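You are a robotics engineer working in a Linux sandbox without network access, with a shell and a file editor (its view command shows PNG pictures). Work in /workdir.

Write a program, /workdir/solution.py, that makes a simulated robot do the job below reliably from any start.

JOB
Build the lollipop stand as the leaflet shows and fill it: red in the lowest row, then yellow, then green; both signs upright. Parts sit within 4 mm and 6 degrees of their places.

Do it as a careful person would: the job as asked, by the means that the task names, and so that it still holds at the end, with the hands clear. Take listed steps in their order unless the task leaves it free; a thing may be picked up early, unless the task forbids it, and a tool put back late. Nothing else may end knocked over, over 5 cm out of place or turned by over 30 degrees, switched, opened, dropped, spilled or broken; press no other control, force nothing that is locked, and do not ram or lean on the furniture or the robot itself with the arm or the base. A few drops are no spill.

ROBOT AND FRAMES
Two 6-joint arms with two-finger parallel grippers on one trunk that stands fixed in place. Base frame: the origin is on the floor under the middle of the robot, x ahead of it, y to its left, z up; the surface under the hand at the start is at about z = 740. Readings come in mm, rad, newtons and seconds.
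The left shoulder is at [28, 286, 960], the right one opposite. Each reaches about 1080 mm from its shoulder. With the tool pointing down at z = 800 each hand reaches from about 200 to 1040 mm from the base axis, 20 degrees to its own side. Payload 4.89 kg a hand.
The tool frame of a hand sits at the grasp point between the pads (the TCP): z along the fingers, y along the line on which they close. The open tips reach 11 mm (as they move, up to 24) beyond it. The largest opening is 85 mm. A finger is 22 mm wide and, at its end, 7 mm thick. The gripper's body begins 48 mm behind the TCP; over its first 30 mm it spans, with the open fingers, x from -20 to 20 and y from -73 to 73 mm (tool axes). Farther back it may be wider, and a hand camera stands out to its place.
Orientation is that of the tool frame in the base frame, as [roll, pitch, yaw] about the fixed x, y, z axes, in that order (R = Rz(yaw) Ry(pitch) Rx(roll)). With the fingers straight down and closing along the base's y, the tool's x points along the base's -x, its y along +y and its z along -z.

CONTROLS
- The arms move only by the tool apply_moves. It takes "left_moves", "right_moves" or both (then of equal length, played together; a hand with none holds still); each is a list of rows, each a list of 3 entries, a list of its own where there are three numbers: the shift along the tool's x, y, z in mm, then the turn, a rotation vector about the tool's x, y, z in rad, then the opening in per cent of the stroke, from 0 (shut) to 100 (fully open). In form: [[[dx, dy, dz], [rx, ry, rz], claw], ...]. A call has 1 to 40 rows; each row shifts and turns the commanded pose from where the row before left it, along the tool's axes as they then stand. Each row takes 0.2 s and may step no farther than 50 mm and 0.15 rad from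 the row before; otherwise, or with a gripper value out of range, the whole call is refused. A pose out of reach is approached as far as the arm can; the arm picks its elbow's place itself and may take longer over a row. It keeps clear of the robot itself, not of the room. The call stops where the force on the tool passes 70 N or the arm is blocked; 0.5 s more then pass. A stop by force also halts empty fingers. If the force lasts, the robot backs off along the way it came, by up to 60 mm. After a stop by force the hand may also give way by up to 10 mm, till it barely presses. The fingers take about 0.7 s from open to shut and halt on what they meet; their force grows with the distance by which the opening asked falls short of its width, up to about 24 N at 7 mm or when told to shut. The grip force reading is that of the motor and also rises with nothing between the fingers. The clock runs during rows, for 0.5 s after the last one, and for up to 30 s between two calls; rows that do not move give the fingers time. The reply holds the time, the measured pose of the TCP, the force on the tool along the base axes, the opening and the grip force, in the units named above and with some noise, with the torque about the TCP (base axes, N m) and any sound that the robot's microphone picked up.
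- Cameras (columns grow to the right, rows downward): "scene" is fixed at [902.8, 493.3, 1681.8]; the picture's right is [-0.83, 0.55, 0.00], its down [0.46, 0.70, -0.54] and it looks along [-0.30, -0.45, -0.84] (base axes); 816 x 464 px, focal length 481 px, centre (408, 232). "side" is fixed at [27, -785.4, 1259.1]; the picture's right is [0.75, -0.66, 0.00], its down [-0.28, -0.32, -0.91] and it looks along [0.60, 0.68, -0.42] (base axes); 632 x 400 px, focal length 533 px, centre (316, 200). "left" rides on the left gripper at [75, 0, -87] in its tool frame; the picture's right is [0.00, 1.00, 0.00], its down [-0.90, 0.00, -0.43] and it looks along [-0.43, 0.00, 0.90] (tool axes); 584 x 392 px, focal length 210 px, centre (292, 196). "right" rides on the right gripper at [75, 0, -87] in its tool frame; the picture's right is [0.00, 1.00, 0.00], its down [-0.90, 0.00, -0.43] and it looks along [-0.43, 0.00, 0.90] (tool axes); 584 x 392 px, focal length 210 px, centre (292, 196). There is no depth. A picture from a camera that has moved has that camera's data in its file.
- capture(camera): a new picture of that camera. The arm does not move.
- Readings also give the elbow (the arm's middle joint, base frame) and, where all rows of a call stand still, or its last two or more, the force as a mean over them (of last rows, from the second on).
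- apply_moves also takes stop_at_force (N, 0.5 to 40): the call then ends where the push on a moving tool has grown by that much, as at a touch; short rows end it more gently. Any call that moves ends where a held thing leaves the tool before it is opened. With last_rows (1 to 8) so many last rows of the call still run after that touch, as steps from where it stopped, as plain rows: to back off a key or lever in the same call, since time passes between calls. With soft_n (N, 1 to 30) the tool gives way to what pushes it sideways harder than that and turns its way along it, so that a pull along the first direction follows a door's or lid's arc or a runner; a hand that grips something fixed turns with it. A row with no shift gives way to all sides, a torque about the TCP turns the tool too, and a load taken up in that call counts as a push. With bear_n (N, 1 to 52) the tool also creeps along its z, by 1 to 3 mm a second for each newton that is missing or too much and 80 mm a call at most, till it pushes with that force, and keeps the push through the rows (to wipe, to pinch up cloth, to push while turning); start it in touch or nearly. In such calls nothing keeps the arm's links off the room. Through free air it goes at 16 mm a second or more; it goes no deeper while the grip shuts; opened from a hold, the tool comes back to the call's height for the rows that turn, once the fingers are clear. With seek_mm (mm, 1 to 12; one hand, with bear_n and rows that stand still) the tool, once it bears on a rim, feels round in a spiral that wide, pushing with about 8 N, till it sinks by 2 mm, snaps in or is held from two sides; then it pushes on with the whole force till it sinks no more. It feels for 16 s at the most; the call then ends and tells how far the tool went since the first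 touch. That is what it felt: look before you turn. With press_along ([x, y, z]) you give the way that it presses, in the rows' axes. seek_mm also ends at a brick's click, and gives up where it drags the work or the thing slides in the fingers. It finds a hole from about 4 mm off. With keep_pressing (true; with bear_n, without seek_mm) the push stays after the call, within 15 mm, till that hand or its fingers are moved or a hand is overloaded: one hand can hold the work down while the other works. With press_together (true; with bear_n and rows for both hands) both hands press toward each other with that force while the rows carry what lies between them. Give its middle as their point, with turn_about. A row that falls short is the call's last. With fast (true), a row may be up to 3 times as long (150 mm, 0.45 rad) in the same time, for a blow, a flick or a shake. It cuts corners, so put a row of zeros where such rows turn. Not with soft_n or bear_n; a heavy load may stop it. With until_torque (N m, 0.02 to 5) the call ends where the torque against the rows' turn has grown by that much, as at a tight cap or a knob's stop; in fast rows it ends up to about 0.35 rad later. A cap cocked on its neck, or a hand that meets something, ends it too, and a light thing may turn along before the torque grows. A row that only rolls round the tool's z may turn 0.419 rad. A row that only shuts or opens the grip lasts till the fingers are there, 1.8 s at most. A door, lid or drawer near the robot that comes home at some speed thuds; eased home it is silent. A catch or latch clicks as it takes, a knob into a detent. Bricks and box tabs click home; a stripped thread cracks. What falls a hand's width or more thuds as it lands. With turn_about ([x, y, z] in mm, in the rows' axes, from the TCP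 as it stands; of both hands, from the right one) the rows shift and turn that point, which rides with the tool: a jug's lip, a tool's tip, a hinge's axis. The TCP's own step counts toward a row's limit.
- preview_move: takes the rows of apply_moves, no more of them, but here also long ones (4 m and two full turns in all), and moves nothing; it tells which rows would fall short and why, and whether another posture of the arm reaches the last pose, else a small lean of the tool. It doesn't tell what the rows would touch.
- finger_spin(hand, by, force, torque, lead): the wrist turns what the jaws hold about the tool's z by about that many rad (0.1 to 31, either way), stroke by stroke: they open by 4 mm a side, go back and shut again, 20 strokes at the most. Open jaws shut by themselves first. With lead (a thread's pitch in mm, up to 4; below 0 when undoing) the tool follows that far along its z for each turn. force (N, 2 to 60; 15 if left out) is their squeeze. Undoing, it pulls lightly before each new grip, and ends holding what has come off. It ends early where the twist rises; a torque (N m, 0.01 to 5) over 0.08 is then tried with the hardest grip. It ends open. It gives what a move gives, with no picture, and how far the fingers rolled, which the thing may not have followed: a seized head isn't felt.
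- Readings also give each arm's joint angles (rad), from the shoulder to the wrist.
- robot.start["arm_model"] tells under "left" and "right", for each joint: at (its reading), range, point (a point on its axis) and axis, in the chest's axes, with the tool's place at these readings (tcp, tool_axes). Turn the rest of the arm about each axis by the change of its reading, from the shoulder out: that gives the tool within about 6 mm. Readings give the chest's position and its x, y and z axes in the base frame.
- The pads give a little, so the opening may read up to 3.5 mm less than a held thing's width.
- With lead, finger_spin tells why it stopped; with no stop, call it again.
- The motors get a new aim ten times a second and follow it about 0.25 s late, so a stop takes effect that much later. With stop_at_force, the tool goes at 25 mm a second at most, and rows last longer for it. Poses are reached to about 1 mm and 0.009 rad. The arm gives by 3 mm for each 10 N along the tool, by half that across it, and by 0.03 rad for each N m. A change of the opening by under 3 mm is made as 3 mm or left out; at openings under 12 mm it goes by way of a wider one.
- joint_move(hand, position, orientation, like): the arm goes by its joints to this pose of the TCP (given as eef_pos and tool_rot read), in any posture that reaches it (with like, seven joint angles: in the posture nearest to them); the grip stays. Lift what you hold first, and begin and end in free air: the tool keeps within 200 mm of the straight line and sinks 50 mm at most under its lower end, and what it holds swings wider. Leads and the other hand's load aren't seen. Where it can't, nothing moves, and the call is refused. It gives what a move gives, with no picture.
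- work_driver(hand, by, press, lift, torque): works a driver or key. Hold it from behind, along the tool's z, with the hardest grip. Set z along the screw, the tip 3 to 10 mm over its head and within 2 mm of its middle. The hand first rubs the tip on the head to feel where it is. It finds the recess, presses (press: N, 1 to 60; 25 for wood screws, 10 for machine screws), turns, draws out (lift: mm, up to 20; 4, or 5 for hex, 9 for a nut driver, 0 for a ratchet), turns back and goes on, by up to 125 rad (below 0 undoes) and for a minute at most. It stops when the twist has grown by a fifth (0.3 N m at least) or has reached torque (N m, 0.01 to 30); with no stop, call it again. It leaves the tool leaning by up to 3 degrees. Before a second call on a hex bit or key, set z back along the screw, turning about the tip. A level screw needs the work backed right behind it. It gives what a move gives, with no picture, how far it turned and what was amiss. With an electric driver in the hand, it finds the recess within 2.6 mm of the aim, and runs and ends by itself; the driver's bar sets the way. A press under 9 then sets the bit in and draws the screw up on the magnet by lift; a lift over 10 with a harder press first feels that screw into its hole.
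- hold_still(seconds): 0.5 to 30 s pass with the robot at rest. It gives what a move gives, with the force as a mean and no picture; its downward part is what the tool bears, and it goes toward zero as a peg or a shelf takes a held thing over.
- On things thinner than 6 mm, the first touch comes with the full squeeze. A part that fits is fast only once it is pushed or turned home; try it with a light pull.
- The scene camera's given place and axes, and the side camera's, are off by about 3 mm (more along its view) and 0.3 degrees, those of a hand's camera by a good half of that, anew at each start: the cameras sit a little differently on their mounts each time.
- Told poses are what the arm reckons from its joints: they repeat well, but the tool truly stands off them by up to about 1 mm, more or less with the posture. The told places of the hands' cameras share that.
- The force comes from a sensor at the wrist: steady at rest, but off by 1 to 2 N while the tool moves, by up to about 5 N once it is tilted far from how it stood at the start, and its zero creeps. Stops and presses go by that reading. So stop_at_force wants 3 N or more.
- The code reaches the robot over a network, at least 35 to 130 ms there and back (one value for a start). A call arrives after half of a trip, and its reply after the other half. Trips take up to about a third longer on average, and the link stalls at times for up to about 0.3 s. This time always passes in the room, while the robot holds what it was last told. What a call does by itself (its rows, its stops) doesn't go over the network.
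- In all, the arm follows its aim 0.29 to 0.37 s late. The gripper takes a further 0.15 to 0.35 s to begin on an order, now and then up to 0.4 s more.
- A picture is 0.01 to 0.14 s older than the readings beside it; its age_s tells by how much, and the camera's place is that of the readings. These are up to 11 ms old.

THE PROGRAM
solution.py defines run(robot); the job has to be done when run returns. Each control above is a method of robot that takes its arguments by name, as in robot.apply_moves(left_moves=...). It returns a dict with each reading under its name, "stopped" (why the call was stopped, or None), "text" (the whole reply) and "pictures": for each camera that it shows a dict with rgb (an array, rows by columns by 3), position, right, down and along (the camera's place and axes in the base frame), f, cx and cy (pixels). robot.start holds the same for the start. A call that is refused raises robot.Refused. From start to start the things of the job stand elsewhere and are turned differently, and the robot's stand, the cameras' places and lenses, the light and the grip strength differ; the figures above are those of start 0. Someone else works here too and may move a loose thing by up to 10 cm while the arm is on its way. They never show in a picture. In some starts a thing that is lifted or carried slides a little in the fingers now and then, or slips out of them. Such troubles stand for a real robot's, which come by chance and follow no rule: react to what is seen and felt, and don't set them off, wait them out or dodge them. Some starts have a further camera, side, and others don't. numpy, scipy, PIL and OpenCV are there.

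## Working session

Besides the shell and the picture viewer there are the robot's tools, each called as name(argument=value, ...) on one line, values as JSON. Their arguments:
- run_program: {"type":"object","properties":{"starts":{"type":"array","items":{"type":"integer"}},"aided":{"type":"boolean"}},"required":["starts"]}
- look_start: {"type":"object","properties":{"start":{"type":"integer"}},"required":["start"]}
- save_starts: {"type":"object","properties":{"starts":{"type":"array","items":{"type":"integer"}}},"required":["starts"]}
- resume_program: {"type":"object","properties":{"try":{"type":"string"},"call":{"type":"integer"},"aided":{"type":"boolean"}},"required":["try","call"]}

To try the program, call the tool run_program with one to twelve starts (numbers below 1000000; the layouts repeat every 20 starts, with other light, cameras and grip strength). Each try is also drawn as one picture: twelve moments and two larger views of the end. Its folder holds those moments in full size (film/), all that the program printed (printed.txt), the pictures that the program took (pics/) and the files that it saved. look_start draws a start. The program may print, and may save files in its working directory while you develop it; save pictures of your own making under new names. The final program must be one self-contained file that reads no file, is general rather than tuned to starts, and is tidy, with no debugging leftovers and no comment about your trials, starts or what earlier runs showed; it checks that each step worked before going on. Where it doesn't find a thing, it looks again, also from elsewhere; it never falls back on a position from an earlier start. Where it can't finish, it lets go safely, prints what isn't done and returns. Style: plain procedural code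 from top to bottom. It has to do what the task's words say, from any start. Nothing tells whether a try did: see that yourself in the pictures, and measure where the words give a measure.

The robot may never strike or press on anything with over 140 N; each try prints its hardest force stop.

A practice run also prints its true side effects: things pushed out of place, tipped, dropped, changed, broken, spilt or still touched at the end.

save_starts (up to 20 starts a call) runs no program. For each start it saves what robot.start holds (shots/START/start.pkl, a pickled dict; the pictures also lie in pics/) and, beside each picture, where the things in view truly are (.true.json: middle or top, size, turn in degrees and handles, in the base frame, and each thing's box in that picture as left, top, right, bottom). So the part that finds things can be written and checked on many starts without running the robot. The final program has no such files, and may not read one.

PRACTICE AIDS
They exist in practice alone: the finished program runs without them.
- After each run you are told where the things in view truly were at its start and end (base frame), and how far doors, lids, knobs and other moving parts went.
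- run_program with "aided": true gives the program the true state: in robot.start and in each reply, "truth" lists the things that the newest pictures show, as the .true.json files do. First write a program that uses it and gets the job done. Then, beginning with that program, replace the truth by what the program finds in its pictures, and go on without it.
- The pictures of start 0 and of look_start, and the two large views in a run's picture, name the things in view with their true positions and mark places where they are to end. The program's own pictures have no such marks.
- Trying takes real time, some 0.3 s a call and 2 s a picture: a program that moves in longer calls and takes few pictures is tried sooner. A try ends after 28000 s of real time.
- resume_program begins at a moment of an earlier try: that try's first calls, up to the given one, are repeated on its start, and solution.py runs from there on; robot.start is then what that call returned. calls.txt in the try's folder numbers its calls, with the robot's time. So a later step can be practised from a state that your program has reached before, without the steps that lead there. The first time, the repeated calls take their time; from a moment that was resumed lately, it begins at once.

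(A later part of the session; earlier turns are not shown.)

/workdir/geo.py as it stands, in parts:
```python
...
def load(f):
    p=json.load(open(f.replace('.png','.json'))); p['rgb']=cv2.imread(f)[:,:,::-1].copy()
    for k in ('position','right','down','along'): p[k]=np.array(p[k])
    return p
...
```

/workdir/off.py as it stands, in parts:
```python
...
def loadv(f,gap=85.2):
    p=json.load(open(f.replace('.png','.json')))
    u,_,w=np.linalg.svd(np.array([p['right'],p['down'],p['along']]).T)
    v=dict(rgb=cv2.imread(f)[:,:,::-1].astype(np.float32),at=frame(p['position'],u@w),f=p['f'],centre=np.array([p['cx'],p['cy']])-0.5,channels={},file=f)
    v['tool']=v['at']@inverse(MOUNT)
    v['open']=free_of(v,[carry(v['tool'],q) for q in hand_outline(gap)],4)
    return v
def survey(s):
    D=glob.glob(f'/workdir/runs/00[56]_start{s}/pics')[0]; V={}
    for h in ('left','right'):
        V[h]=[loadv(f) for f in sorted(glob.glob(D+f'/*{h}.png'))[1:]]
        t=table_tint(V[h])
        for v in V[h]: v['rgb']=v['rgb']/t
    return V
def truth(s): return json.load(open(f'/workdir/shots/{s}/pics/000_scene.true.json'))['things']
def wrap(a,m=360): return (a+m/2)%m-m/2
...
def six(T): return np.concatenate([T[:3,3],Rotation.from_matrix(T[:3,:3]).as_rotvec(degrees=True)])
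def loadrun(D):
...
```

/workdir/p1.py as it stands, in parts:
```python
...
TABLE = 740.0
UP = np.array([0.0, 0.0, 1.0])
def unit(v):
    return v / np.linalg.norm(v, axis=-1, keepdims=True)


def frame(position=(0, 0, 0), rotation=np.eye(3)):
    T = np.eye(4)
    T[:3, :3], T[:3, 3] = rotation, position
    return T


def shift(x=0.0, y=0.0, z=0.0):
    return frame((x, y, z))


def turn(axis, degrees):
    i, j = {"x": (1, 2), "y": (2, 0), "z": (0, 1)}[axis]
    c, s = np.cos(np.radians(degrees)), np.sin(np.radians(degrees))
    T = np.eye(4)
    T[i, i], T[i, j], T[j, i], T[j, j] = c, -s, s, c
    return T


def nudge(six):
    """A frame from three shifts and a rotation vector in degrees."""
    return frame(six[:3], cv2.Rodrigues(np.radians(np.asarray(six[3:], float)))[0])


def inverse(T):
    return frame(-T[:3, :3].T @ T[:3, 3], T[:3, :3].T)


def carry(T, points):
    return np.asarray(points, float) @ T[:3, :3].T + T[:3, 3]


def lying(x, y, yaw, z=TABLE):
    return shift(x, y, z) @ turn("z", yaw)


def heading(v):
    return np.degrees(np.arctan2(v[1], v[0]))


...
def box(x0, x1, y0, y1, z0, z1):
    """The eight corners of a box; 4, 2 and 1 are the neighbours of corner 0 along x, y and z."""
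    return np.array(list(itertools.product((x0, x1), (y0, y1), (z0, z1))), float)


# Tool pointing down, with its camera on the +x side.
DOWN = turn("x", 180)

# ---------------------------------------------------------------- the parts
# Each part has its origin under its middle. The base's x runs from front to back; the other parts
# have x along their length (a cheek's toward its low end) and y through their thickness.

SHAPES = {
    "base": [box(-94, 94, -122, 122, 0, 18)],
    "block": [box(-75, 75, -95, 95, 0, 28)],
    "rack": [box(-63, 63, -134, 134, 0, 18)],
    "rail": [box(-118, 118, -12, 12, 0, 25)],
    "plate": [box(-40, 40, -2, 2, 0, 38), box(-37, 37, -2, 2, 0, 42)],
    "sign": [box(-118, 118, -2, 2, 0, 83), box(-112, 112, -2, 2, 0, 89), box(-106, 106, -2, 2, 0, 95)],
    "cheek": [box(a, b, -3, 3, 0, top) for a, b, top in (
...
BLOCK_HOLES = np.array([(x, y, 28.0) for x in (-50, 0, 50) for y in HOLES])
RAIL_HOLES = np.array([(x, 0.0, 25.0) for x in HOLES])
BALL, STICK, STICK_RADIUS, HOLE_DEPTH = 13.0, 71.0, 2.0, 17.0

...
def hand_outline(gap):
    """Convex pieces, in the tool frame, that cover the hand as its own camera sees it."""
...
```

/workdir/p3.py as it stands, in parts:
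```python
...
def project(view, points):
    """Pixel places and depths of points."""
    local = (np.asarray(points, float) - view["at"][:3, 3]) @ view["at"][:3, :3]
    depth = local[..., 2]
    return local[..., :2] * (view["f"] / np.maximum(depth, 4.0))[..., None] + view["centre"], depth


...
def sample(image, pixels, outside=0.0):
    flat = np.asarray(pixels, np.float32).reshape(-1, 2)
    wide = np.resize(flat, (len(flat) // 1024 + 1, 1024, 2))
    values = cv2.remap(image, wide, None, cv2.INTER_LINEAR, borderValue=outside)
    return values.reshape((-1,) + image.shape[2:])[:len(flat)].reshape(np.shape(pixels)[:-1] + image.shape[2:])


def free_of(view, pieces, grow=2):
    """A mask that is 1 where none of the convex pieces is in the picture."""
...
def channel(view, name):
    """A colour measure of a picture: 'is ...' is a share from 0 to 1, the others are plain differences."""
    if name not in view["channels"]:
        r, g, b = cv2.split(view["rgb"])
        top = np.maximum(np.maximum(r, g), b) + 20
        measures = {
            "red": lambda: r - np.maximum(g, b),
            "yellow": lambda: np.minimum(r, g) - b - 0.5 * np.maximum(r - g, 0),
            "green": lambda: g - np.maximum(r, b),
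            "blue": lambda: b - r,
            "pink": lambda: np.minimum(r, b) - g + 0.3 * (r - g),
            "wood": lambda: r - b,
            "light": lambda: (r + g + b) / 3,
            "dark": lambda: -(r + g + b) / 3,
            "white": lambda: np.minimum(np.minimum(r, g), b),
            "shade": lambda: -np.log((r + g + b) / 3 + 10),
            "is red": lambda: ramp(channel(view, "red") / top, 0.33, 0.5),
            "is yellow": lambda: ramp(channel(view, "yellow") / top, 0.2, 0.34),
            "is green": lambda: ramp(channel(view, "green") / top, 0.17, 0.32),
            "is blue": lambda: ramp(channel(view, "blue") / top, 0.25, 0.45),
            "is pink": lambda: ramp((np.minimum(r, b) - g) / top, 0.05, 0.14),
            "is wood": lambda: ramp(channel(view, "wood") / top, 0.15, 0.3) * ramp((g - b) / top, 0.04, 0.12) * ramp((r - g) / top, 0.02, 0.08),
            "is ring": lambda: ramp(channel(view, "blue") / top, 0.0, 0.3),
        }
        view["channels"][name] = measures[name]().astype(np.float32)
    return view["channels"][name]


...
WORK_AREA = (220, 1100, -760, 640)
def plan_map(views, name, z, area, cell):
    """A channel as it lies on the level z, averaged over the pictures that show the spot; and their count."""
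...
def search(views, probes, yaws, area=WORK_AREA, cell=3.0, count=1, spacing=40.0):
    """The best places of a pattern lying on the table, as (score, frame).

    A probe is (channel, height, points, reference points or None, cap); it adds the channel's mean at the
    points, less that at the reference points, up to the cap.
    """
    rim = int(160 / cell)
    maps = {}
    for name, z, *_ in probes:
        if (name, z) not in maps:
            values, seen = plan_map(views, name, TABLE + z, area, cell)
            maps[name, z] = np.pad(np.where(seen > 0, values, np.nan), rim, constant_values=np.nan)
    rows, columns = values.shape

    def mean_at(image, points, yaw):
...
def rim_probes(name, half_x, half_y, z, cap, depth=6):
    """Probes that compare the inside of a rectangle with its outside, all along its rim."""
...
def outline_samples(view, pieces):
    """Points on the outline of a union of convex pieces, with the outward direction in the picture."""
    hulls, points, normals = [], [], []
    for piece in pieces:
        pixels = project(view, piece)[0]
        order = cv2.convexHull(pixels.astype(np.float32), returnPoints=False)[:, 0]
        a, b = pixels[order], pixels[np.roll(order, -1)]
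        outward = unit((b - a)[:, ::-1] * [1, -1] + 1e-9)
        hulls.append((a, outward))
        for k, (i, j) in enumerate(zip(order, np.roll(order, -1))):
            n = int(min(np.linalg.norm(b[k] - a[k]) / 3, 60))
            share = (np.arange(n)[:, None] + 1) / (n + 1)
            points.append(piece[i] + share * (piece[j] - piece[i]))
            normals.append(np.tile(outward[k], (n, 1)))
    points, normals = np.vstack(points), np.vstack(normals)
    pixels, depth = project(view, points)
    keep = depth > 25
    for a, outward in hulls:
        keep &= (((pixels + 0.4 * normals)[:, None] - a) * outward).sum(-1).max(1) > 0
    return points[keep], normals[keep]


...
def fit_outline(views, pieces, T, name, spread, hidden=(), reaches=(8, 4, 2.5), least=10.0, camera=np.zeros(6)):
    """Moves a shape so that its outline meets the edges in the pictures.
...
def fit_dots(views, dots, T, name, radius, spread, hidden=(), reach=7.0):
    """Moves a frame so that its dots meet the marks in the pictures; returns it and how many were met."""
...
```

```bash
cd /workdir && python - <<'EOF'
s=open('/workdir/p3.py').read()
s=s.replace("n = int(min(np.linalg.norm(b[k] - a[k]) / 3, 60))","length = np.linalg.norm(b[k] - a[k])\n            n = int(min(length, 4 + length / 4, 50)) * (length > 2.5)")
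s=s.replace("share = (np.arange(n)[:, None] + 1) / (n + 1)","share = np.linspace(1.2, length - 1.2, n)[:, None] / (length + 1e-9)")
open('/workdir/p3.py','w').write(s)
s=open('/workdir/p1.py').read()
s=s.replace('''"sign": [box(-118, 118, -2, 2, 0, 83), box(-112, 112, -2, 2, 0, 89), box(-106, 106, -2, 2, 0, 95)],''','''"sign": [box(-118, 118, -2, 2, 0, 85), box(-113, 113, -2, 2, 0, 90), box(-108, 108, -2, 2, 0, 95)],''')
open('/workdir/p1.py','w').write(s)
s=open('/workdir/off.py').read()
s=s.replace("    return V\n",'''    return V
''')
s+='''
import pickle,os
def loadcal(D):
    V=loadrun(D); b=[t for t in V[0]['truth'] if t['name']=='stand base'][0]; B0=lying(*b['centre'][:2],b['yaw']+90); Bs={}
    f=D+'/cal.pkl'
    cal=pickle.load(open(f,'rb')) if os.path.exists(f) else {}
    for h in('left','right'):
        C=[v for v in V if v['side']==h and v['tag']=='cal']
        if h not in cal: cal[h]=fit_outline(C,SHAPES['base'],B0,'dark',[20,20,0,0,0,5],camera=[1.2,1.2,2,.15,.15,.15])
        Bs[h],q,M=cal[h]
        for v in V:
            if v['side']==h:
                v['at']=v['at']@M; v['tool']=v['pose']; v['open']=free_of(v,[carry(v['tool'],q) for q in hand_outline(v['gap'])],2)
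    pickle.dump(cal,open(f,'wb'))
    return V,Bs
'''
open('/workdir/off.py','w').write(s)
EOF
cat > t3.py <<'EOF'
from off import *
COL={'cheek':'blue','plate':'yellow','sign':'pink'}
names={'cheek':'stepped cheek','plate':'price plate','rail':'white rail','sign':'pink sign'}
mid={'cheek':80,'plate':21,'rail':12.5,'sign':47.5}
rng=np.random.default_rng(0)
for D in sorted(glob.glob('runs/01[13]_*'))[int(sys.argv[1]):int(sys.argv[2])]:
    V,Bs=loadcal(D); print(D); o=''
    for v in V:
        tag=v['tag'].split()
        if tag[0] not in('pre','held','hover') or tag[1]=='rail': continue
        k=tag[1]
        def err(T):
            E=T@shift(z=mid[k]); c=[t for t in v['truth'] if t['name']==names[k]]
            if not c: return ''
            x=min(c,key=lambda x:np.linalg.norm(x['centre']-E[:3,3])); return -carry(inverse(E),x['centre'])
        if tag[0]=='pre':
            if o: print(o)
            P=[np.maximum(p,[-999,-999,12]) for p in SHAPES[k]]
            T0=v['T']@nudge([*rng.normal(size=2)*2,0,0,0,rng.normal()])
            T,q,_=fit_outline([v],P,T0,COL[k],[4,4,0,1.5,0,2])
            o=f"{v['tag'][4:]:8} q{q:.2f} {err(T)} r{six(inverse(v['T'])@T)[3:]}"
            Tp=T
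        else:
            if tag[0]=='held': H=inverse(v['pose'])@Tp
            T0=v['pose']@inverse(v['G'])
            T,q,_=fit_outline([v],[carry(v['G'],p)@np.eye(3) for p in SHAPES[k]] if 0 else SHAPES[k],T0,COL[k],[2,1,10,0.3,1,0.3],reaches=(6,3,2))
            o+=f" | {tag[0]} q{q:.2f} {err(T)} {six(inverse(T0)@T)[[0,1,2,4]]}"
    print(o)
EOF
python t3.py 1 3; python t3.py 8 16 | grep -v "cheek 1"
```

```text
runs/011_start1
cheek 1  q0.59 [ 2.  -0.9  0. ] r[ 0.1  0.  -0. ] | held q0.18 [ 0.2 -0.5 -2.2] [-0. -1. -2.  0.] | hover q0.50 [-1.6 -1.4 -0.5] [-0.1 -0.3 -0.  -0.2]
cheek 2  q0.58 [ 3.1 -1.  -0. ] r[-0.1 -0.  -0.1] | held q0.41 [ 1.3 -0.9  2.6] [1.9 0.  1.7 0.1] | hover q0.51 [-1.3 -1.   0.7] [ 0.9 -0.3 -0.2 -0. ]
plate    q0.78 [-3.5 -0.8 -0. ] r[-0.1  0.   0. ] | held q0.54 [ 3.8 -1.1  8.1] [ 4.1 -1.   7.7  0. ] | hover q0.66 [ 3.8 -0.9 11. ] [ 4.  -1.  10.1  0. ]
sign     q0.60 [ 1.  -0.9  0.5] r[ 0.3  0.  -0. ] | held q0.57 [-0.4 -0.7  8.7] [ 0.  -0.5  7.1 -0. ] | hover q0.58 [ 0.1 -0.9  7.4] [ 0.2 -0.5  5.1  0. ]
runs/011_start14
cheek 1  q0.59 [ 0.5 -0.  -0. ] r[ 0.1 -0.   0.3] | held q0.28 [ 0.4  0.  -0.9] [ 1.1  1.6 -1.6  0.1] | hover q0.55 [ 0.3 -1.1  3.3] [ 0.2 -0.2  2.1 -0. ]
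cheek 2  q0.60 [ 0.5  0.3 -0. ] r[ 0.  -0.   0.3] | held q0.39 [ 0.1  0.5 -0. ] [ 0.5  1.7 -0.6  0.1] | hover q0.42 [-0.1 -1.4  2.6] [ 0.6 -0.3  1.5  0. ]
plate    q0.39 [-3.4  0.3  0. ] r[-0.4  0.   0.5] | held q0.80 [ 0.5 -0.   4.7] [-0.1  0.2  4.9  0. ] | hover q0.68 [2.7 0.5 8.1] [ 1.6  0.3  8.2 -0. ]
sign     q0.64 [ 2.9 -0.   0.5] r[0.2 0.  0.3] | held q0.63 [-2.   0.1  6.2] [-0.   0.4  7.2 -0. ] | hover q0.65 [-1.4  0.8  4.1] [-0.   0.8  3.9 -0. ]
runs/013_start10
cheek 2  q0.60 [ 1.1 -0.8 -0. ] r[-0.6 -0.  -0.2] | held q0.65 [-0.8 -1.2  1.7] [-1.1 -1.3  2.3 -0.1] | hover q0.39 [ 0.1 -1.4  1.6] [-0.2 -1.1  1.9 -0. ]
plate    q0.24 [-5.7 -1.3 -0. ] r[-0.2  0.  -0.3] | held q0.67 [-1.5 -0.5 -0.2] [-0.2 -0.1 -0.5 -0. ] | hover q0.58 [-1.2  0.6  5.1] [-0.1  0.1  4.7 -0. ]
sign     q0.58 [-1.2 -0.3  0.5] r[ 0.3 -0.  -0.1] | held q0.73 [-0.   0.2 -2.1] [-0.   0.7 -2.6  0. ] | hover q0.58 [0.3 0.4 0.8] [0.1 0.2 0.5 0. ]
runs/013_start11
cheek 2  q0.45 [-0.7 -1.5 -0. ] r[-0.1 -0.   0.4] | held q0.31 [ 0.1 -1.3 -0.3] [ 0.3 -1.6 -0.4  0.1] | hover q0.11 [-0.9  0.2  3. ] [-0.4 -0.7  2.8 -0.1]
sign     q0.75 [ 1.1 -1.1  0.5] r[-0.3  0.   0.5] | held q0.66 [ 0.  -1.3  2.2] [ 0.  -1.   2.8 -0. ] | hover q0.88 [-0.9 -1.8  1.6] [-0.  -2.   1.6  0. ]
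runs/013_start12
cheek 2  q0.45 [ 0.7 -0.8 -0. ] r[-0.5 -0.   0.8] | held q0.32 [-0.8  0.2  3.5] [-0.  -0.1  3.7  0. ] | hover q0.46 [-0.9 -0.5  0.7] [-0.2  0.7  0.8 -0.1]
plate    q0.40 [ 0.2 -1.  -0. ] r[-0.1 -0.   0.4] | held q0.58 [-0.3 -1.2  2.4] [-0.1 -0.9  2.1  0. ] | hover q0.48 [ 0.1 -0.2  3.6] [-0.2 -0.7  3.  -0. ]
sign     q0.83 [-0.4 -0.7  0.5] r[-0.9 -0.   0.5] | held q0.75 [ 0.5 -0.1  1.6] [-0.   0.1  1.1  0. ] | hover q0.59 [-0.1  0.4 -0. ] [-0.   0.3  0.2  0. ]
runs/013_start5
cheek 2  q0.52 [-0.4 -0.4  0. ] r[0.1 0.  0.2] | held q0.27 [-0.4  0.4  1. ] [ 0.2  0.1  1.5 -0. ] | hover q0.48 [ 0.9 -0.7 -0.8] [-0.2 -0.7 -0.1 -0.1]
plate    q0.25 [-1.3  0.  -0. ] r[-0.2  0.  -0.2] | held q0.34 [-0.  -0.2  0. ] [-0.1 -0.1  0.  -0. ] | hover q0.46 [0.3 0.1 0.9] [-0.  -0.   0.8 -0. ]
sign     q0.53 [ 1.  -0.3  0.5] r[-1.1 -0.   0.2] | held q0.75 [0.2 0.  3. ] [ 0. -0.  2. -0.] | hover q0.60 [0.5 0.3 2.6] [-0.  -0.   1.9 -0. ]
runs/013_start6
cheek 2  q0.50 [-0.7 -0.9 -0. ] r[-0.1 -0.  -0.5] | held q0.46 [-1.   0.3  1.9] [ 0.3 -0.6  2.  -0. ] | hover q0.48 [0.2 0.3 2.8] [-0.   0.2  0.3  0. ]
plate    q0.37 [-1.  -0.2 -0. ] r[-0.1  0.  -0.6] | held q0.63 [-1.7 -0.9  3.8] [-0.3 -1.   4.5 -0. ] | hover q0.54 [-0.4  0.1  1.7] [-0.1 -0.4  2.7 -0. ]
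sign     q0.75 [ 1.7 -0.1  0.5] r[-0.4 -0.  -0.1] | held q0.62 [-0.5  0.5  2.3] [ 0.  -0.1  2.3 -0. ] | hover q0.81 [-0.6  0.7  1.1] [ 0.   0.2  1.2 -0. ]
runs/013_start7
cheek 2  q0.39 [ 0.1 -0.2 -0. ] r[-0.2  0.  -0. ] | held q0.32 [ 0.9 -0.7  7.6] [ 0.8 -0.3  7.2  0.1] | hover q0.37 [-0.1 -0.5  1.3] [-0.7  0.1  0.6 -0.1]
plate    q0.49 [ 0.2 -1.1 -0. ] r[-0.6 -0.  -0.5] | held q0.62 [ 0.1 -0.5  1.7] [-0.2 -0.5  1.5  0. ] | hover q0.38 [ 0.4 -0.5  0.6] [-0.1 -0.1  0.7 -0. ]
sign     q0.63 [-0.5 -0.9  0.5] r[ 0.3  0.  -0.3] | held q0.28 [ 0.5 -0.6  0.1] [-0.  -0.3 -0.9 -0. ] | hover q0.50 [ 1.4 -0.2 -4.5] [ 0.   0.1 -4.8  0. ]
runs/013_start8
cheek 2  q0.50 [ 1.2 -0.2  0. ] r[ 0.   0.  -0.3] | held q0.31 [0.3 0.4 1.9] [-0.2 -0.1  1.2 -0.1]
cheek 2  q0.06 [ -4.6 -19.1  -1.9] r[0.3 0.  0.7]
plate    q0.82 [ 1.9  0.6 -0. ] r[ 0.1  0.  -0.1] | held q0.57 [1.8 0.7 7.3] [0.1 0.5 7.3 0. ] | hover q0.38 [ 1.3  0.2 -0.5] [-0.2  0.  -0.2 -0. ]
sign     q0.41 [ 0.8 -0.6  0.5] r[-0.1  0.  -0.1] | held q0.83 [0.1 0.  1.1] [-0.   0.1  0.8 -0. ] | hover q0.00 [0.9 0.1 0.5] [0. 0. 0. 0.]
runs/013_start9
cheek 2  q0.32 [ 1.2 -0.4  0. ] r[0.2 0.  0.3] | held q0.15 [-0.5 -0.2  1.8] [-1.3 -0.3  1.6 -0.1] | hover q0.35 [0.3 0.7 0.9] [-0.5  0.3  0.4 -0. ]
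plate    q0.64 [-0.4 -0.1 -0. ] r[-0.2 -0.   0. ] | held q0.24 [-0.1  0.1 -0.2] [-0.   0.4 -0.1 -0. ] | hover q0.24 [0.  0.3 1.4] [0.1 0.4 1.7 0. ]
sign     q0.72 [-0.9 -0.5  0.5] r[-0.5 -0.   0.2] | held q0.00 [ 0.1 -0.4  0.7] [0. 0. 0. 0.] | hover q0.79 [ 0.2 -0.2  0.9] [ 0.  -0.2  0.5  0. ]
```

```bash
cd /workdir
python - <<'EOF'
s=open('/workdir/p3.py').read()
s=s.replace('''            "shade": lambda:''','''            "thin": lambda: cv2.morphologyEx(channel(view, "white"), cv2.MORPH_TOPHAT, np.ones((7, 7), np.uint8)),
            "shade": lambda:''')
s=s.replace('''    hulls, points, normals = [], [], []
    for piece in pieces:
''','''    hulls, points, normals = [], [], []
    if len(pieces[0]) == 1:
        sight = pieces[0][0] - view["at"][:3, 3]
        points = carry(pointing(pieces[0][0], sight), CIRCLE * BALL * (1 + 0.5 * BALL ** 2 / (sight @ sight)))
        return points, unit(project(view, points)[0] - project(view, pieces[0])[0])
    for piece in pieces:
''')
s+='''

# ---------------------------------------------------------------- finding lollipops

def find_balls(views, colour, area=WORK_AREA, cell=2.5):
    """Middles of what may be balls of a colour, the likeliest first."""
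    distance = np.hypot(*np.mgrid[-9:10, -9:10]) * cell
    inside, around = distance < 11, (distance > 16) & (distance < 22)
    heights, scores = (13, 27, 41, 60, 80), []
    for z in heights:
        share = plan_map(views, "is " + colour, TABLE + z, area, cell)[0]
        scores.append(cv2.filter2D(share, -1, inside / inside.sum() - 0.8 * around / around.sum()) - 0.001 * z)
    best, level, found = np.max(scores, 0), np.argmax(scores, 0), []
    while best.max() > 0.2 and len(found) < 12:
        i, j = np.unravel_index(np.argmax(best), best.shape)
        found.append(np.array([area[0] + i * cell, area[2] + j * cell, TABLE + heights[level[i, j]]]))
        cv2.circle(best, (int(j), int(i)), int(21 / cell), 0, -1)
    return found


def stick_scores(views, colour, centre, directions):
    """How much the pictures look like a wrapper and a stick leaving a ball in each direction."""
    points = centre + directions[:, None] * np.array([17, 21, 30, 36, 42, 48, 54, 60, 66, 69, 77, 81])[:, None]
    total, count = 0, 0.01
    for view in views:
        pixels, depth = project(view, points)
        seen = (sample(view["open"], pixels) > 0.99) & (depth > 30)
        white = np.minimum(sample(channel(view, "thin"), pixels) / 50, 1)
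        value = np.hstack([sample(channel(view, "is " + colour), pixels[:, :2]), white[:, 2:10], -0.5 * white[:, 10:]])
        total, count = total + seen * value, count + seen
    return (total / count).sum(1) / 10


def fit_lollipop(views, colour, centre):
    """The frame of a lollipop near a point, and how well ball and stick were seen."""
    views = [view for view in views if sample(view["open"], project(view, centre)[0]) > 0.5]
    T, round_share, _ = fit_outline(views, [np.zeros((1, 3))], shift(*centre), colour, [8, 8, 8, 0, 0, 0], reaches=(5, 3, 2))
    if T[2, 3] < TABLE + BALL + 5:
        T, round_share, _ = fit_outline(views, [np.zeros((1, 3))], shift(*T[:2, 3], TABLE + BALL), colour, [8, 8, 0, 0, 0, 0], reaches=(3, 2))
    if round_share < 0.3:
        return T, 0.0, 0.0
    tip_heights = T[2, 3] + STICK * DIRECTIONS[:, 2] - TABLE
    directions, tip_heights = DIRECTIONS[tip_heights > 0.5], tip_heights[tip_heights > 0.5]
    scores = stick_scores(views, colour, T[:3, 3], directions) + 0.1 * (tip_heights < 3.5)
    return pointing(T[:3, 3], directions[np.argmax(scores)]), round_share, scores.max()
'''
open('/workdir/p3.py','w').write(s)
s=open('/workdir/p1.py').read()
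s=s.replace('''def heading(v):''','''def pointing(position, direction):
    """A frame with z along a direction and x as nearly upward as it can be."""
    z = unit(np.asarray(direction, float))
    y = unit(np.cross(z, UP + [1e-3, 0, 0]))
    return frame(position, np.array([np.cross(y, z), y, z]).T)


def heading(v):''')
s=s.replace('''DOWN = turn("x", 180)
''','''DOWN = turn("x", 180)
CIRCLE = np.array([turn("z", a)[:3, 0] for a in range(0, 360, 10)])
DIRECTIONS = np.array([(turn("z", a) @ turn("y", dip))[:3, 0] for dip in range(-39, 90, 3)
                       for a in np.arange(0, 360, 1.5 / np.cos(np.radians(dip)))])
''')
open('/workdir/p1.py','w').write(s)
EOF
cat > t4.py <<'EOF'
from off import *
def leaflet_probes():
    probes=[("shade",0,[(-7,y)],[(7,y)],0.15) for y in range(-180,181,60)]
    for z in (10,40):
        for side in (-1,1): probes.append(("shade",z,[(z*0.577,side*220)],[(z*0.577,side*203)],0.15))
    return probes
out={}
for s in range(int(sys.argv[1]),int(sys.argv[2])):
    V=survey(s); tr=truth(s); t0=time.time()
    b=tr[0]; B0=lying(*b['centre'][:2],b['yaw']+90)
    for h in V:
        B,q,M=fit_outline(V[h],SHAPES['base'],B0,'dark',[.5,.5,0,0,0,.3],camera=[1.2,1.2,2,.15,.15,.15])
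        for v in V[h]: v['at']=v['at']@M
    A=V['left']+V['right']
    (sc,K),(sc2,_)=search(A,rim_probes('is wood',75,95,28,1,9),range(0,180,4),cell=4,count=2,spacing=100)
    K,n=fit_dots(A,BLOCK_HOLES,K,'shade',2.5,[20,20,0,0,0,5],reach=10)
    (sc,L),(sc2,_)=search(A,leaflet_probes(),range(-9,10,3),cell=4,count=2,spacing=30)
    o=f"{s} leaf {sc:.2f}/{sc2:.2f} {L[:2,3]-K[:2,3]} {heading(L[:,0]):.0f}"
    out[s]=dict(base=B0,block=K,leaflet=L,pops=[])
    for c,n in(('red','strawberry'),('yellow','lemon'),('green','x')):
        o+='\n   '+c[0]+':'
        for p in find_balls(A,c):
            if p[0]>L[0,3]+5: continue
            T,a,b=fit_lollipop(A,c,p)
            out[s]['pops'].append((c,T,a,b))
            o+=f" ({a:.2f} {b:.2f}"
            t=[t for t in tr if t['name'].startswith(n)]
            if t:
                m=carry(T,[0,0,29]); t=min(t,key=lambda t:np.linalg.norm(m-t['centre'])); d=np.linalg.norm(m-t['centre'])
                o+=f" e{d:.0f}"+(f",{wrap(heading(T[:,2])-90-t['yaw']):.0f}" if d<30 else '')
            if T[2,3]>754: o+=f" z{T[2,3]:.0f}"
            if a>0 and abs(T[2,2]+.156)>.03: o+=f" dip{np.degrees(np.arcsin(-T[2,2])):.0f}"
            o+=')'
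    print(o,f't{time.time()-t0:.0f}')
pickle.dump(out,open(f'v/world{sys.argv[1]}.pkl','wb'))
EOF
python t4.py 0 6
```

```text
Traceback (most recent call last):
  File "/workdir/t4.py", line 17, in <module>
    (sc,L),(sc2,_)=search(A,leaflet_probes(),range(-9,10,3),cell=4,count=2,spacing=30)
                   ~~~~~~^^^^^^^^^^^^^^^^^^^^^^^^^^^^^^^^^^^^^^^^^^^^^^^^^^^^^^^^^^^^^
  File "<string>", line 117, in search
ValueError: operands could not be broadcast together with shapes (220,0) (220,350) 
```

```bash
cd /workdir && sed -i 's|rim = int(160 / cell)|rim = int(240 / cell)|' p3.py && python t4.py 0 6
```

```text
0 leaf 0.99/0.82 [216.7 178.7] 0
   r: (0.00 0.00 e38) (0.00 0.00 e45) (0.31 0.97 e2,-2) (0.00 0.00 e44) (0.00 0.00 e64 z765) (0.00 0.00 e35)
   y: (0.00 0.00 e45) (0.00 0.00 e45) (0.00 0.00 e44) (0.00 0.00 e45) (0.00 0.00 e191 z765) (0.00 0.00 e158 z788) (0.00 0.00 e182 z783) (0.00 0.00 e159 z763) (0.00 0.00 e65 z767) (0.00 0.00 e42 z759)
   g: (0.00 0.00) (0.00 0.00) (0.00 0.00) (0.00 0.00) (0.00 0.00 z768) (0.00 0.00) (0.00 0.00) t2
1 leaf 1.00/0.87 [212.1 180.5] 0
   r: (0.00 0.00 e45) (0.00 0.00 e45) (0.00 0.00 e44) (0.00 0.00 e45) (0.00 0.00 e45 z761)
   y: (0.00 0.00 e386 z786) (0.00 0.00 e442 z767) (0.00 0.00 e45) (0.00 0.00 e45) (0.00 0.00 e421 z780) (0.00 0.00 e44) (0.00 0.00 e407) (0.00 0.00 e44) (0.00 0.00 e405 z797) (0.00 0.00 e439 z800) (0.00 0.00 e49 z767)
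   g: (0.00 0.00) (0.00 0.00) (0.00 0.00) (0.00 0.00 z782) t2
2 leaf 0.99/0.92 [215.  218.2] 0
   r: (0.33 0.97 e2,-2) (0.00 0.00 e44) (0.00 0.00 e45) (0.00 0.00 e45) (0.00 0.00 e45 z761) (0.00 0.00 e531) (0.00 0.00 e37)
   y: (0.00 0.00 e295) (0.00 0.00 e39) (0.00 0.00 e252) (0.00 0.00 e237 z784) (0.00 0.00 e254 z820) (0.00 0.00 e44) (0.00 0.00 e261 z795) (0.00 0.00 e46) (0.00 0.00 e279 z770) (0.00 0.00 e53 z781) (0.00 0.00 e323) (0.00 0.00 e46 z764)
   g: (0.00 0.00) (0.00 0.00) (0.00 0.00) (0.00 0.00) (0.00 0.00 z770) (0.00 0.00) (0.00 0.00 z768) (0.00 0.00 z759) t2
3 leaf 1.00/0.96 [211.7 179.4] 0
   r: (0.00 0.00 e45) (0.00 0.00 e44) (0.00 0.00 e44) (0.31 0.94 e1,1) (0.00 0.00 e38)
   y: (0.00 0.00 e45) (0.00 0.00 e45) (0.00 0.00 e44) (0.00 0.00 e46) (0.00 0.00 e190 z781) (0.00 0.00 e149 z767) (0.00 0.00 e170 z779) (0.00 0.00 e88 z800) (0.00 0.00 e42 z759)
   g: (0.00 0.00) (0.00 0.00) (0.00 0.00) (0.00 0.00) (0.00 0.00 z760) (0.00 0.00 z763) (0.00 0.00) (0.00 0.00 z775) (0.00 0.00 z762) (0.00 0.00 z802) t2
4 leaf 1.00/0.89 [225.  169.3] 0
   r: (0.00 0.00 e45) (0.00 0.00 e45) (0.00 0.00 e45) (0.00 0.00 e45) (0.00 0.00 e42 z758) (0.00 0.00 e43 z760) (0.00 0.00 e47 z763)
   y: (0.00 0.00 e41) (0.00 0.00 e338 z769) (0.00 0.00 e392 z775) (0.00 0.00 e44) (0.00 0.00 e373 z799) (0.00 0.00 e358) (0.00 0.00 e53) (0.00 0.00 e360 z821) (0.00 0.00 e45) (0.00 0.00 e372 z769) (0.00 0.00 e44 z761) (0.00 0.00 e343 z790)
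   g: (0.00 0.00) (0.00 0.00) (0.00 0.00) (0.00 0.00) (0.00 0.00 z767) (0.00 0.00 z781) (0.00 0.00 z815) (0.00 0.00 z807) (0.00 0.00 z759) t2
5 leaf 0.99/0.89 [211.1 179.4] 0
   r: (0.00 0.00 e46) (0.00 0.00 e45) (0.00 0.00 e45) (0.00 0.00 e45) (0.00 0.00 e47 z764) (0.00 0.00 e47 z764) (0.00 0.00 e39)
   y: (0.00 0.00 e45) (0.00 0.00 e45) (0.00 0.00 e321 z769) (0.00 0.00 e46) (0.00 0.00 e44) (0.00 0.00 e277 z781) (0.00 0.00 e307 z783) (0.00 0.00 e44 z760) (0.00 0.00 e287 z759)
   g: (0.00 0.00) (0.00 0.00) (0.00 0.00) (0.00 0.00) (0.00 0.00 z760) (0.00 0.00 z764) (0.00 0.00 z767) (0.00 0.00) t2
```

```bash
cd /workdir && cat > t5.py <<'EOF'
from off import *
V=survey(0); A=V['left']+V['right']
ims=[]
C=[loadv(f) for f in ('runs/007_start0/pics/005_right.png','runs/007_start0/pics/007_right.png')]
tr=truth(0)
for t in tr:
    if 'lolli' not in t['name']: continue
    s=turn('z',t['yaw']+90)@turn('y',9); c=np.array(t['centre'])-29*s[:3,0]; c[2]=753
    for v in C+A[2:]:
        p,d=project(v,c)
        if sample(v['open'],p)>0.9 and d<330 and len(ims)<12:
            k=60*d/v['f']/26
            M=np.array([[1/k/2.4,0,p[0]-90/k/2.4],[0,1/k/2.4,p[1]-90/k/2.4]])
            im=cv2.warpAffine(v['rgb'],M,(180,180),flags=cv2.INTER_CUBIC|cv2.WARP_INVERSE_MAP).clip(0,255).astype(np.uint8)[:,:,::-1].copy()
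            for q in project(v,outline_samples(v,[c[None]])[0])[0]: cv2.circle(im,tuple(((q-p)*k*2.4+90).round().astype(int).tolist()),0,(255,255,0),1)
            ims.append(im)
cv2.imwrite('v/a.png',np.vstack([np.hstack(ims[:6]),np.hstack(ims[6:12])]))
EOF
python t5.py
```

```text
Traceback (most recent call last):
  File "/workdir/t5.py", line 17, in <module>
    cv2.imwrite('v/a.png',np.vstack([np.hstack(ims[:6]),np.hstack(ims[6:12])]))
                                                        ~~~~~~~~~^^^^^^^^^^^
ValueError: need at least one array to concatenate
```

View /workdir/v/a.png

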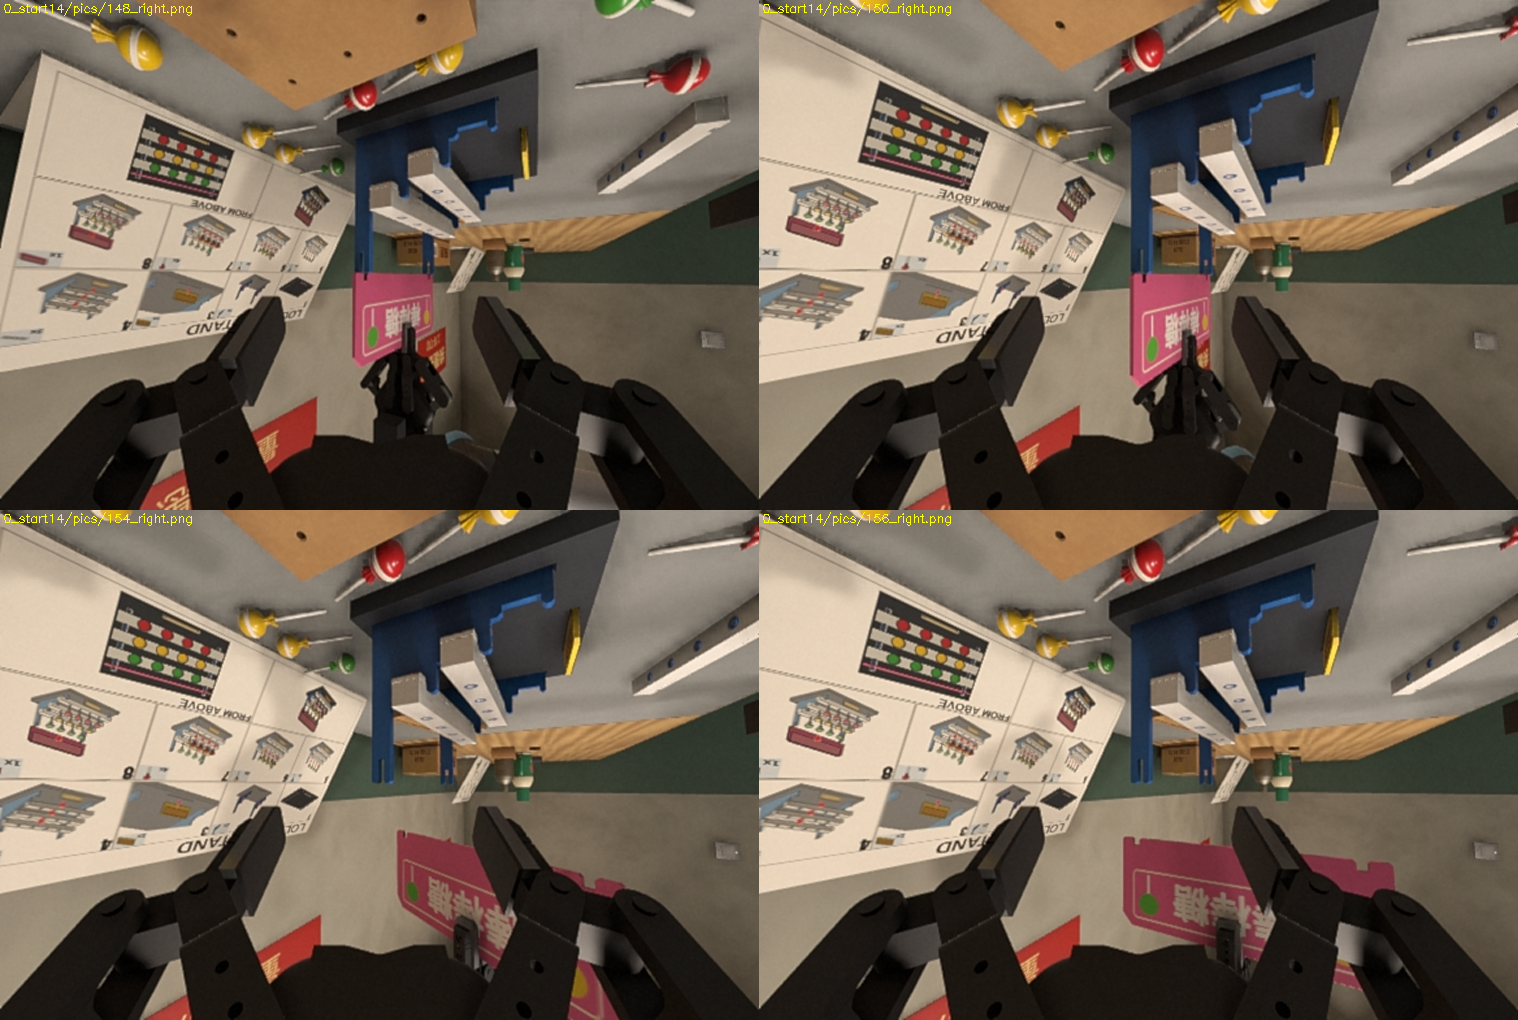

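```bash
cd /workdir && sed -i 's/d<330/d<430/' t5.py && python t5.py
```

```text
(no output)
```

View /workdir/v/a.png

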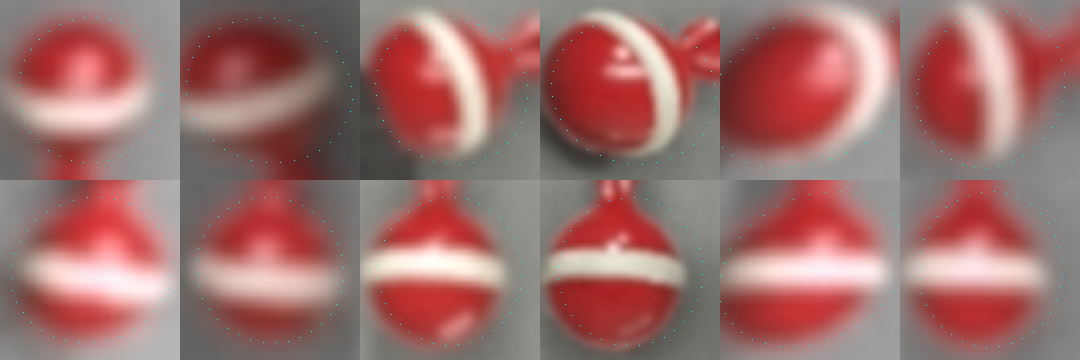

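```bash
cd /workdir && sed -i 's/BALL, STICK, STICK_RADIUS, HOLE_DEPTH = 13.0,/BALL, STICK, STICK_RADIUS, HOLE_DEPTH = 12.5,/' p1.py && sed -i 's|CIRCLE \* BALL \* (1 + 0.5 \* BALL \*\* 2 / (sight @ sight)))|CIRCLE * (BALL - 0.8))|' p3.py && python t4.py 0 6
```

```text
0 leaf 0.99/0.82 [216.7 178.7] 0
   r: (0.00 0.00 e38) (0.00 0.00 e44) (0.45 0.93 e2,-1) (0.00 0.00 e51) (0.00 0.00 e63 z763) (0.00 0.00 e36)
   y: (0.00 0.00 e45) (0.41 0.92 e2,3) (0.00 0.00 e44) (0.46 0.87 e1,2) (0.00 0.00 e194 z763) (0.00 0.00 e153 z781) (0.00 0.00 e184 z785) (0.00 0.00 e158 z763) (0.00 0.00 e62 z762) (0.00 0.00 e54 z773)
   g: (0.00 0.00) (0.00 0.00) (0.00 0.00) (0.00 0.00) (0.00 0.00 z767) (0.00 0.00) (0.00 0.00) t2
1 leaf 1.00/0.87 [212.1 180.5] 0
   r: (0.00 0.00 e44) (0.00 0.00 e43) (0.37 1.02 e2,-2) (0.33 0.68 e2,-4) (0.00 0.00 e43 z759)
   y: (0.00 0.00 e385 z783) (0.00 0.00 e444 z766) (0.34 0.77 e1,-1) (0.41 0.85 e2,2) (0.00 0.00 e422 z784) (0.39 0.66 e2,1) (0.00 0.00 e399 z761) (0.30 0.83 e2,-3 dip6) (0.00 0.00 e413 z792) (0.00 0.00 e441 z791) (0.00 0.00 e49 z767)
   g: (0.00 0.00) (0.36 0.93) (0.33 0.96) (0.00 0.00 z782) t2
2 leaf 0.99/0.92 [215.  218.2] 0
   r: (0.41 0.94 e2,-1) (0.00 0.00 e44) (0.00 0.00 e45) (0.00 0.00 e45) (0.00 0.00 e45 z762) (0.00 0.00 e531) (0.00 0.00 e35)
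   y: (0.00 0.00 e294) (0.00 0.00 e42 z758) (0.00 0.00 e254) (0.00 0.00 e233 z769) (0.00 0.00 e248 z813) (0.00 0.00 e45) (0.00 0.00 e262 z793) (0.38 1.06 e2,-2) (0.00 0.00 e271 z778) (0.33 0.89 e3,-150 z782 dip33) (0.00 0.00 e323) (0.00 0.00 e49 z766)
   g: (0.00 0.00) (0.00 0.00) (0.46 0.81) (0.46 0.84 dip-0) (0.00 0.00 z770) (0.00 0.00) (0.00 0.00 z765) (0.00 0.00) t2
3 leaf 1.00/0.96 [211.7 179.4] 0
   r: (0.30 0.95 e2,1) (0.00 0.00 e45) (0.49 1.05 e1,-2) (0.52 0.87 e1,3) (0.00 0.00 e44 z761)
   y: (0.33 0.90 e1,3) (0.44 1.03 e1,-3) (0.46 0.93 e2,3 dip6) (0.48 0.90 e2,2) (0.00 0.00 e190 z781) (0.00 0.00 e148 z761) (0.00 0.00 e175 z783) (0.00 0.00 e88 z800) (0.00 0.00 e37)
   g: (0.36 1.02) (0.36 1.00) (0.32 1.00) (0.00 0.00) (0.00 0.00 z761) (0.00 0.00 z761) (0.00 0.00 z759) (0.00 0.00 z782) (0.00 0.00 z762) (0.00 0.00 z802) t2
4 leaf 1.00/0.89 [225.  169.3] 0
   r: (0.34 0.65 e1,-4) (0.39 1.02 e1,-1) (0.39 0.98 e1,1) (0.45 0.90 e1,1) (0.00 0.00 e43 z759) (0.00 0.00 e44 z760) (0.00 0.00 e44 z760)
   y: (0.00 0.00 e42 z759) (0.00 0.00 e338 z776) (0.00 0.00 e394 z778) (0.32 0.93 e1,-4) (0.00 0.00 e378 z796) (0.00 0.00 e353) (0.62 1.04 e0,2) (0.00 0.00 e361 z820) (0.38 1.01 e0,2) (0.00 0.00 e373 z763) (0.00 0.00 e44 z762) (0.00 0.00 e343 z792)
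   g: (0.36 0.87) (0.36 1.03) (0.56 1.00) (0.33 0.93) (0.00 0.00 z770) (0.00 0.00 z777) (0.31 0.74 z818 dip-33) (0.00 0.00 z799) (0.00 0.00 z759) t2
5 leaf 0.99/0.89 [211.1 179.4] 0
   r: (0.00 0.00 e39) (0.46 0.96 e1,2) (0.00 0.00 e43) (0.52 1.01 e1,-1) (0.00 0.00 e45 z761) (0.00 0.00 e47 z764) (0.00 0.00 e42 z758)
   y: (0.00 0.00 e45) (0.37 0.99 e0,2) (0.00 0.00 e323 z765) (0.00 0.00 e42 z758) (0.42 0.96 e1,-2) (0.00 0.00 e275 z786) (0.00 0.00 e306 z778) (0.00 0.00 e47 z764) (0.00 0.00 e287 z763)
   g: (0.31 0.90) (0.00 0.00) (0.35 0.87) (0.00 0.00) (0.00 0.00 z761) (0.00 0.00 z764) (0.00 0.00 z760) (0.00 0.00 z760) t2
```

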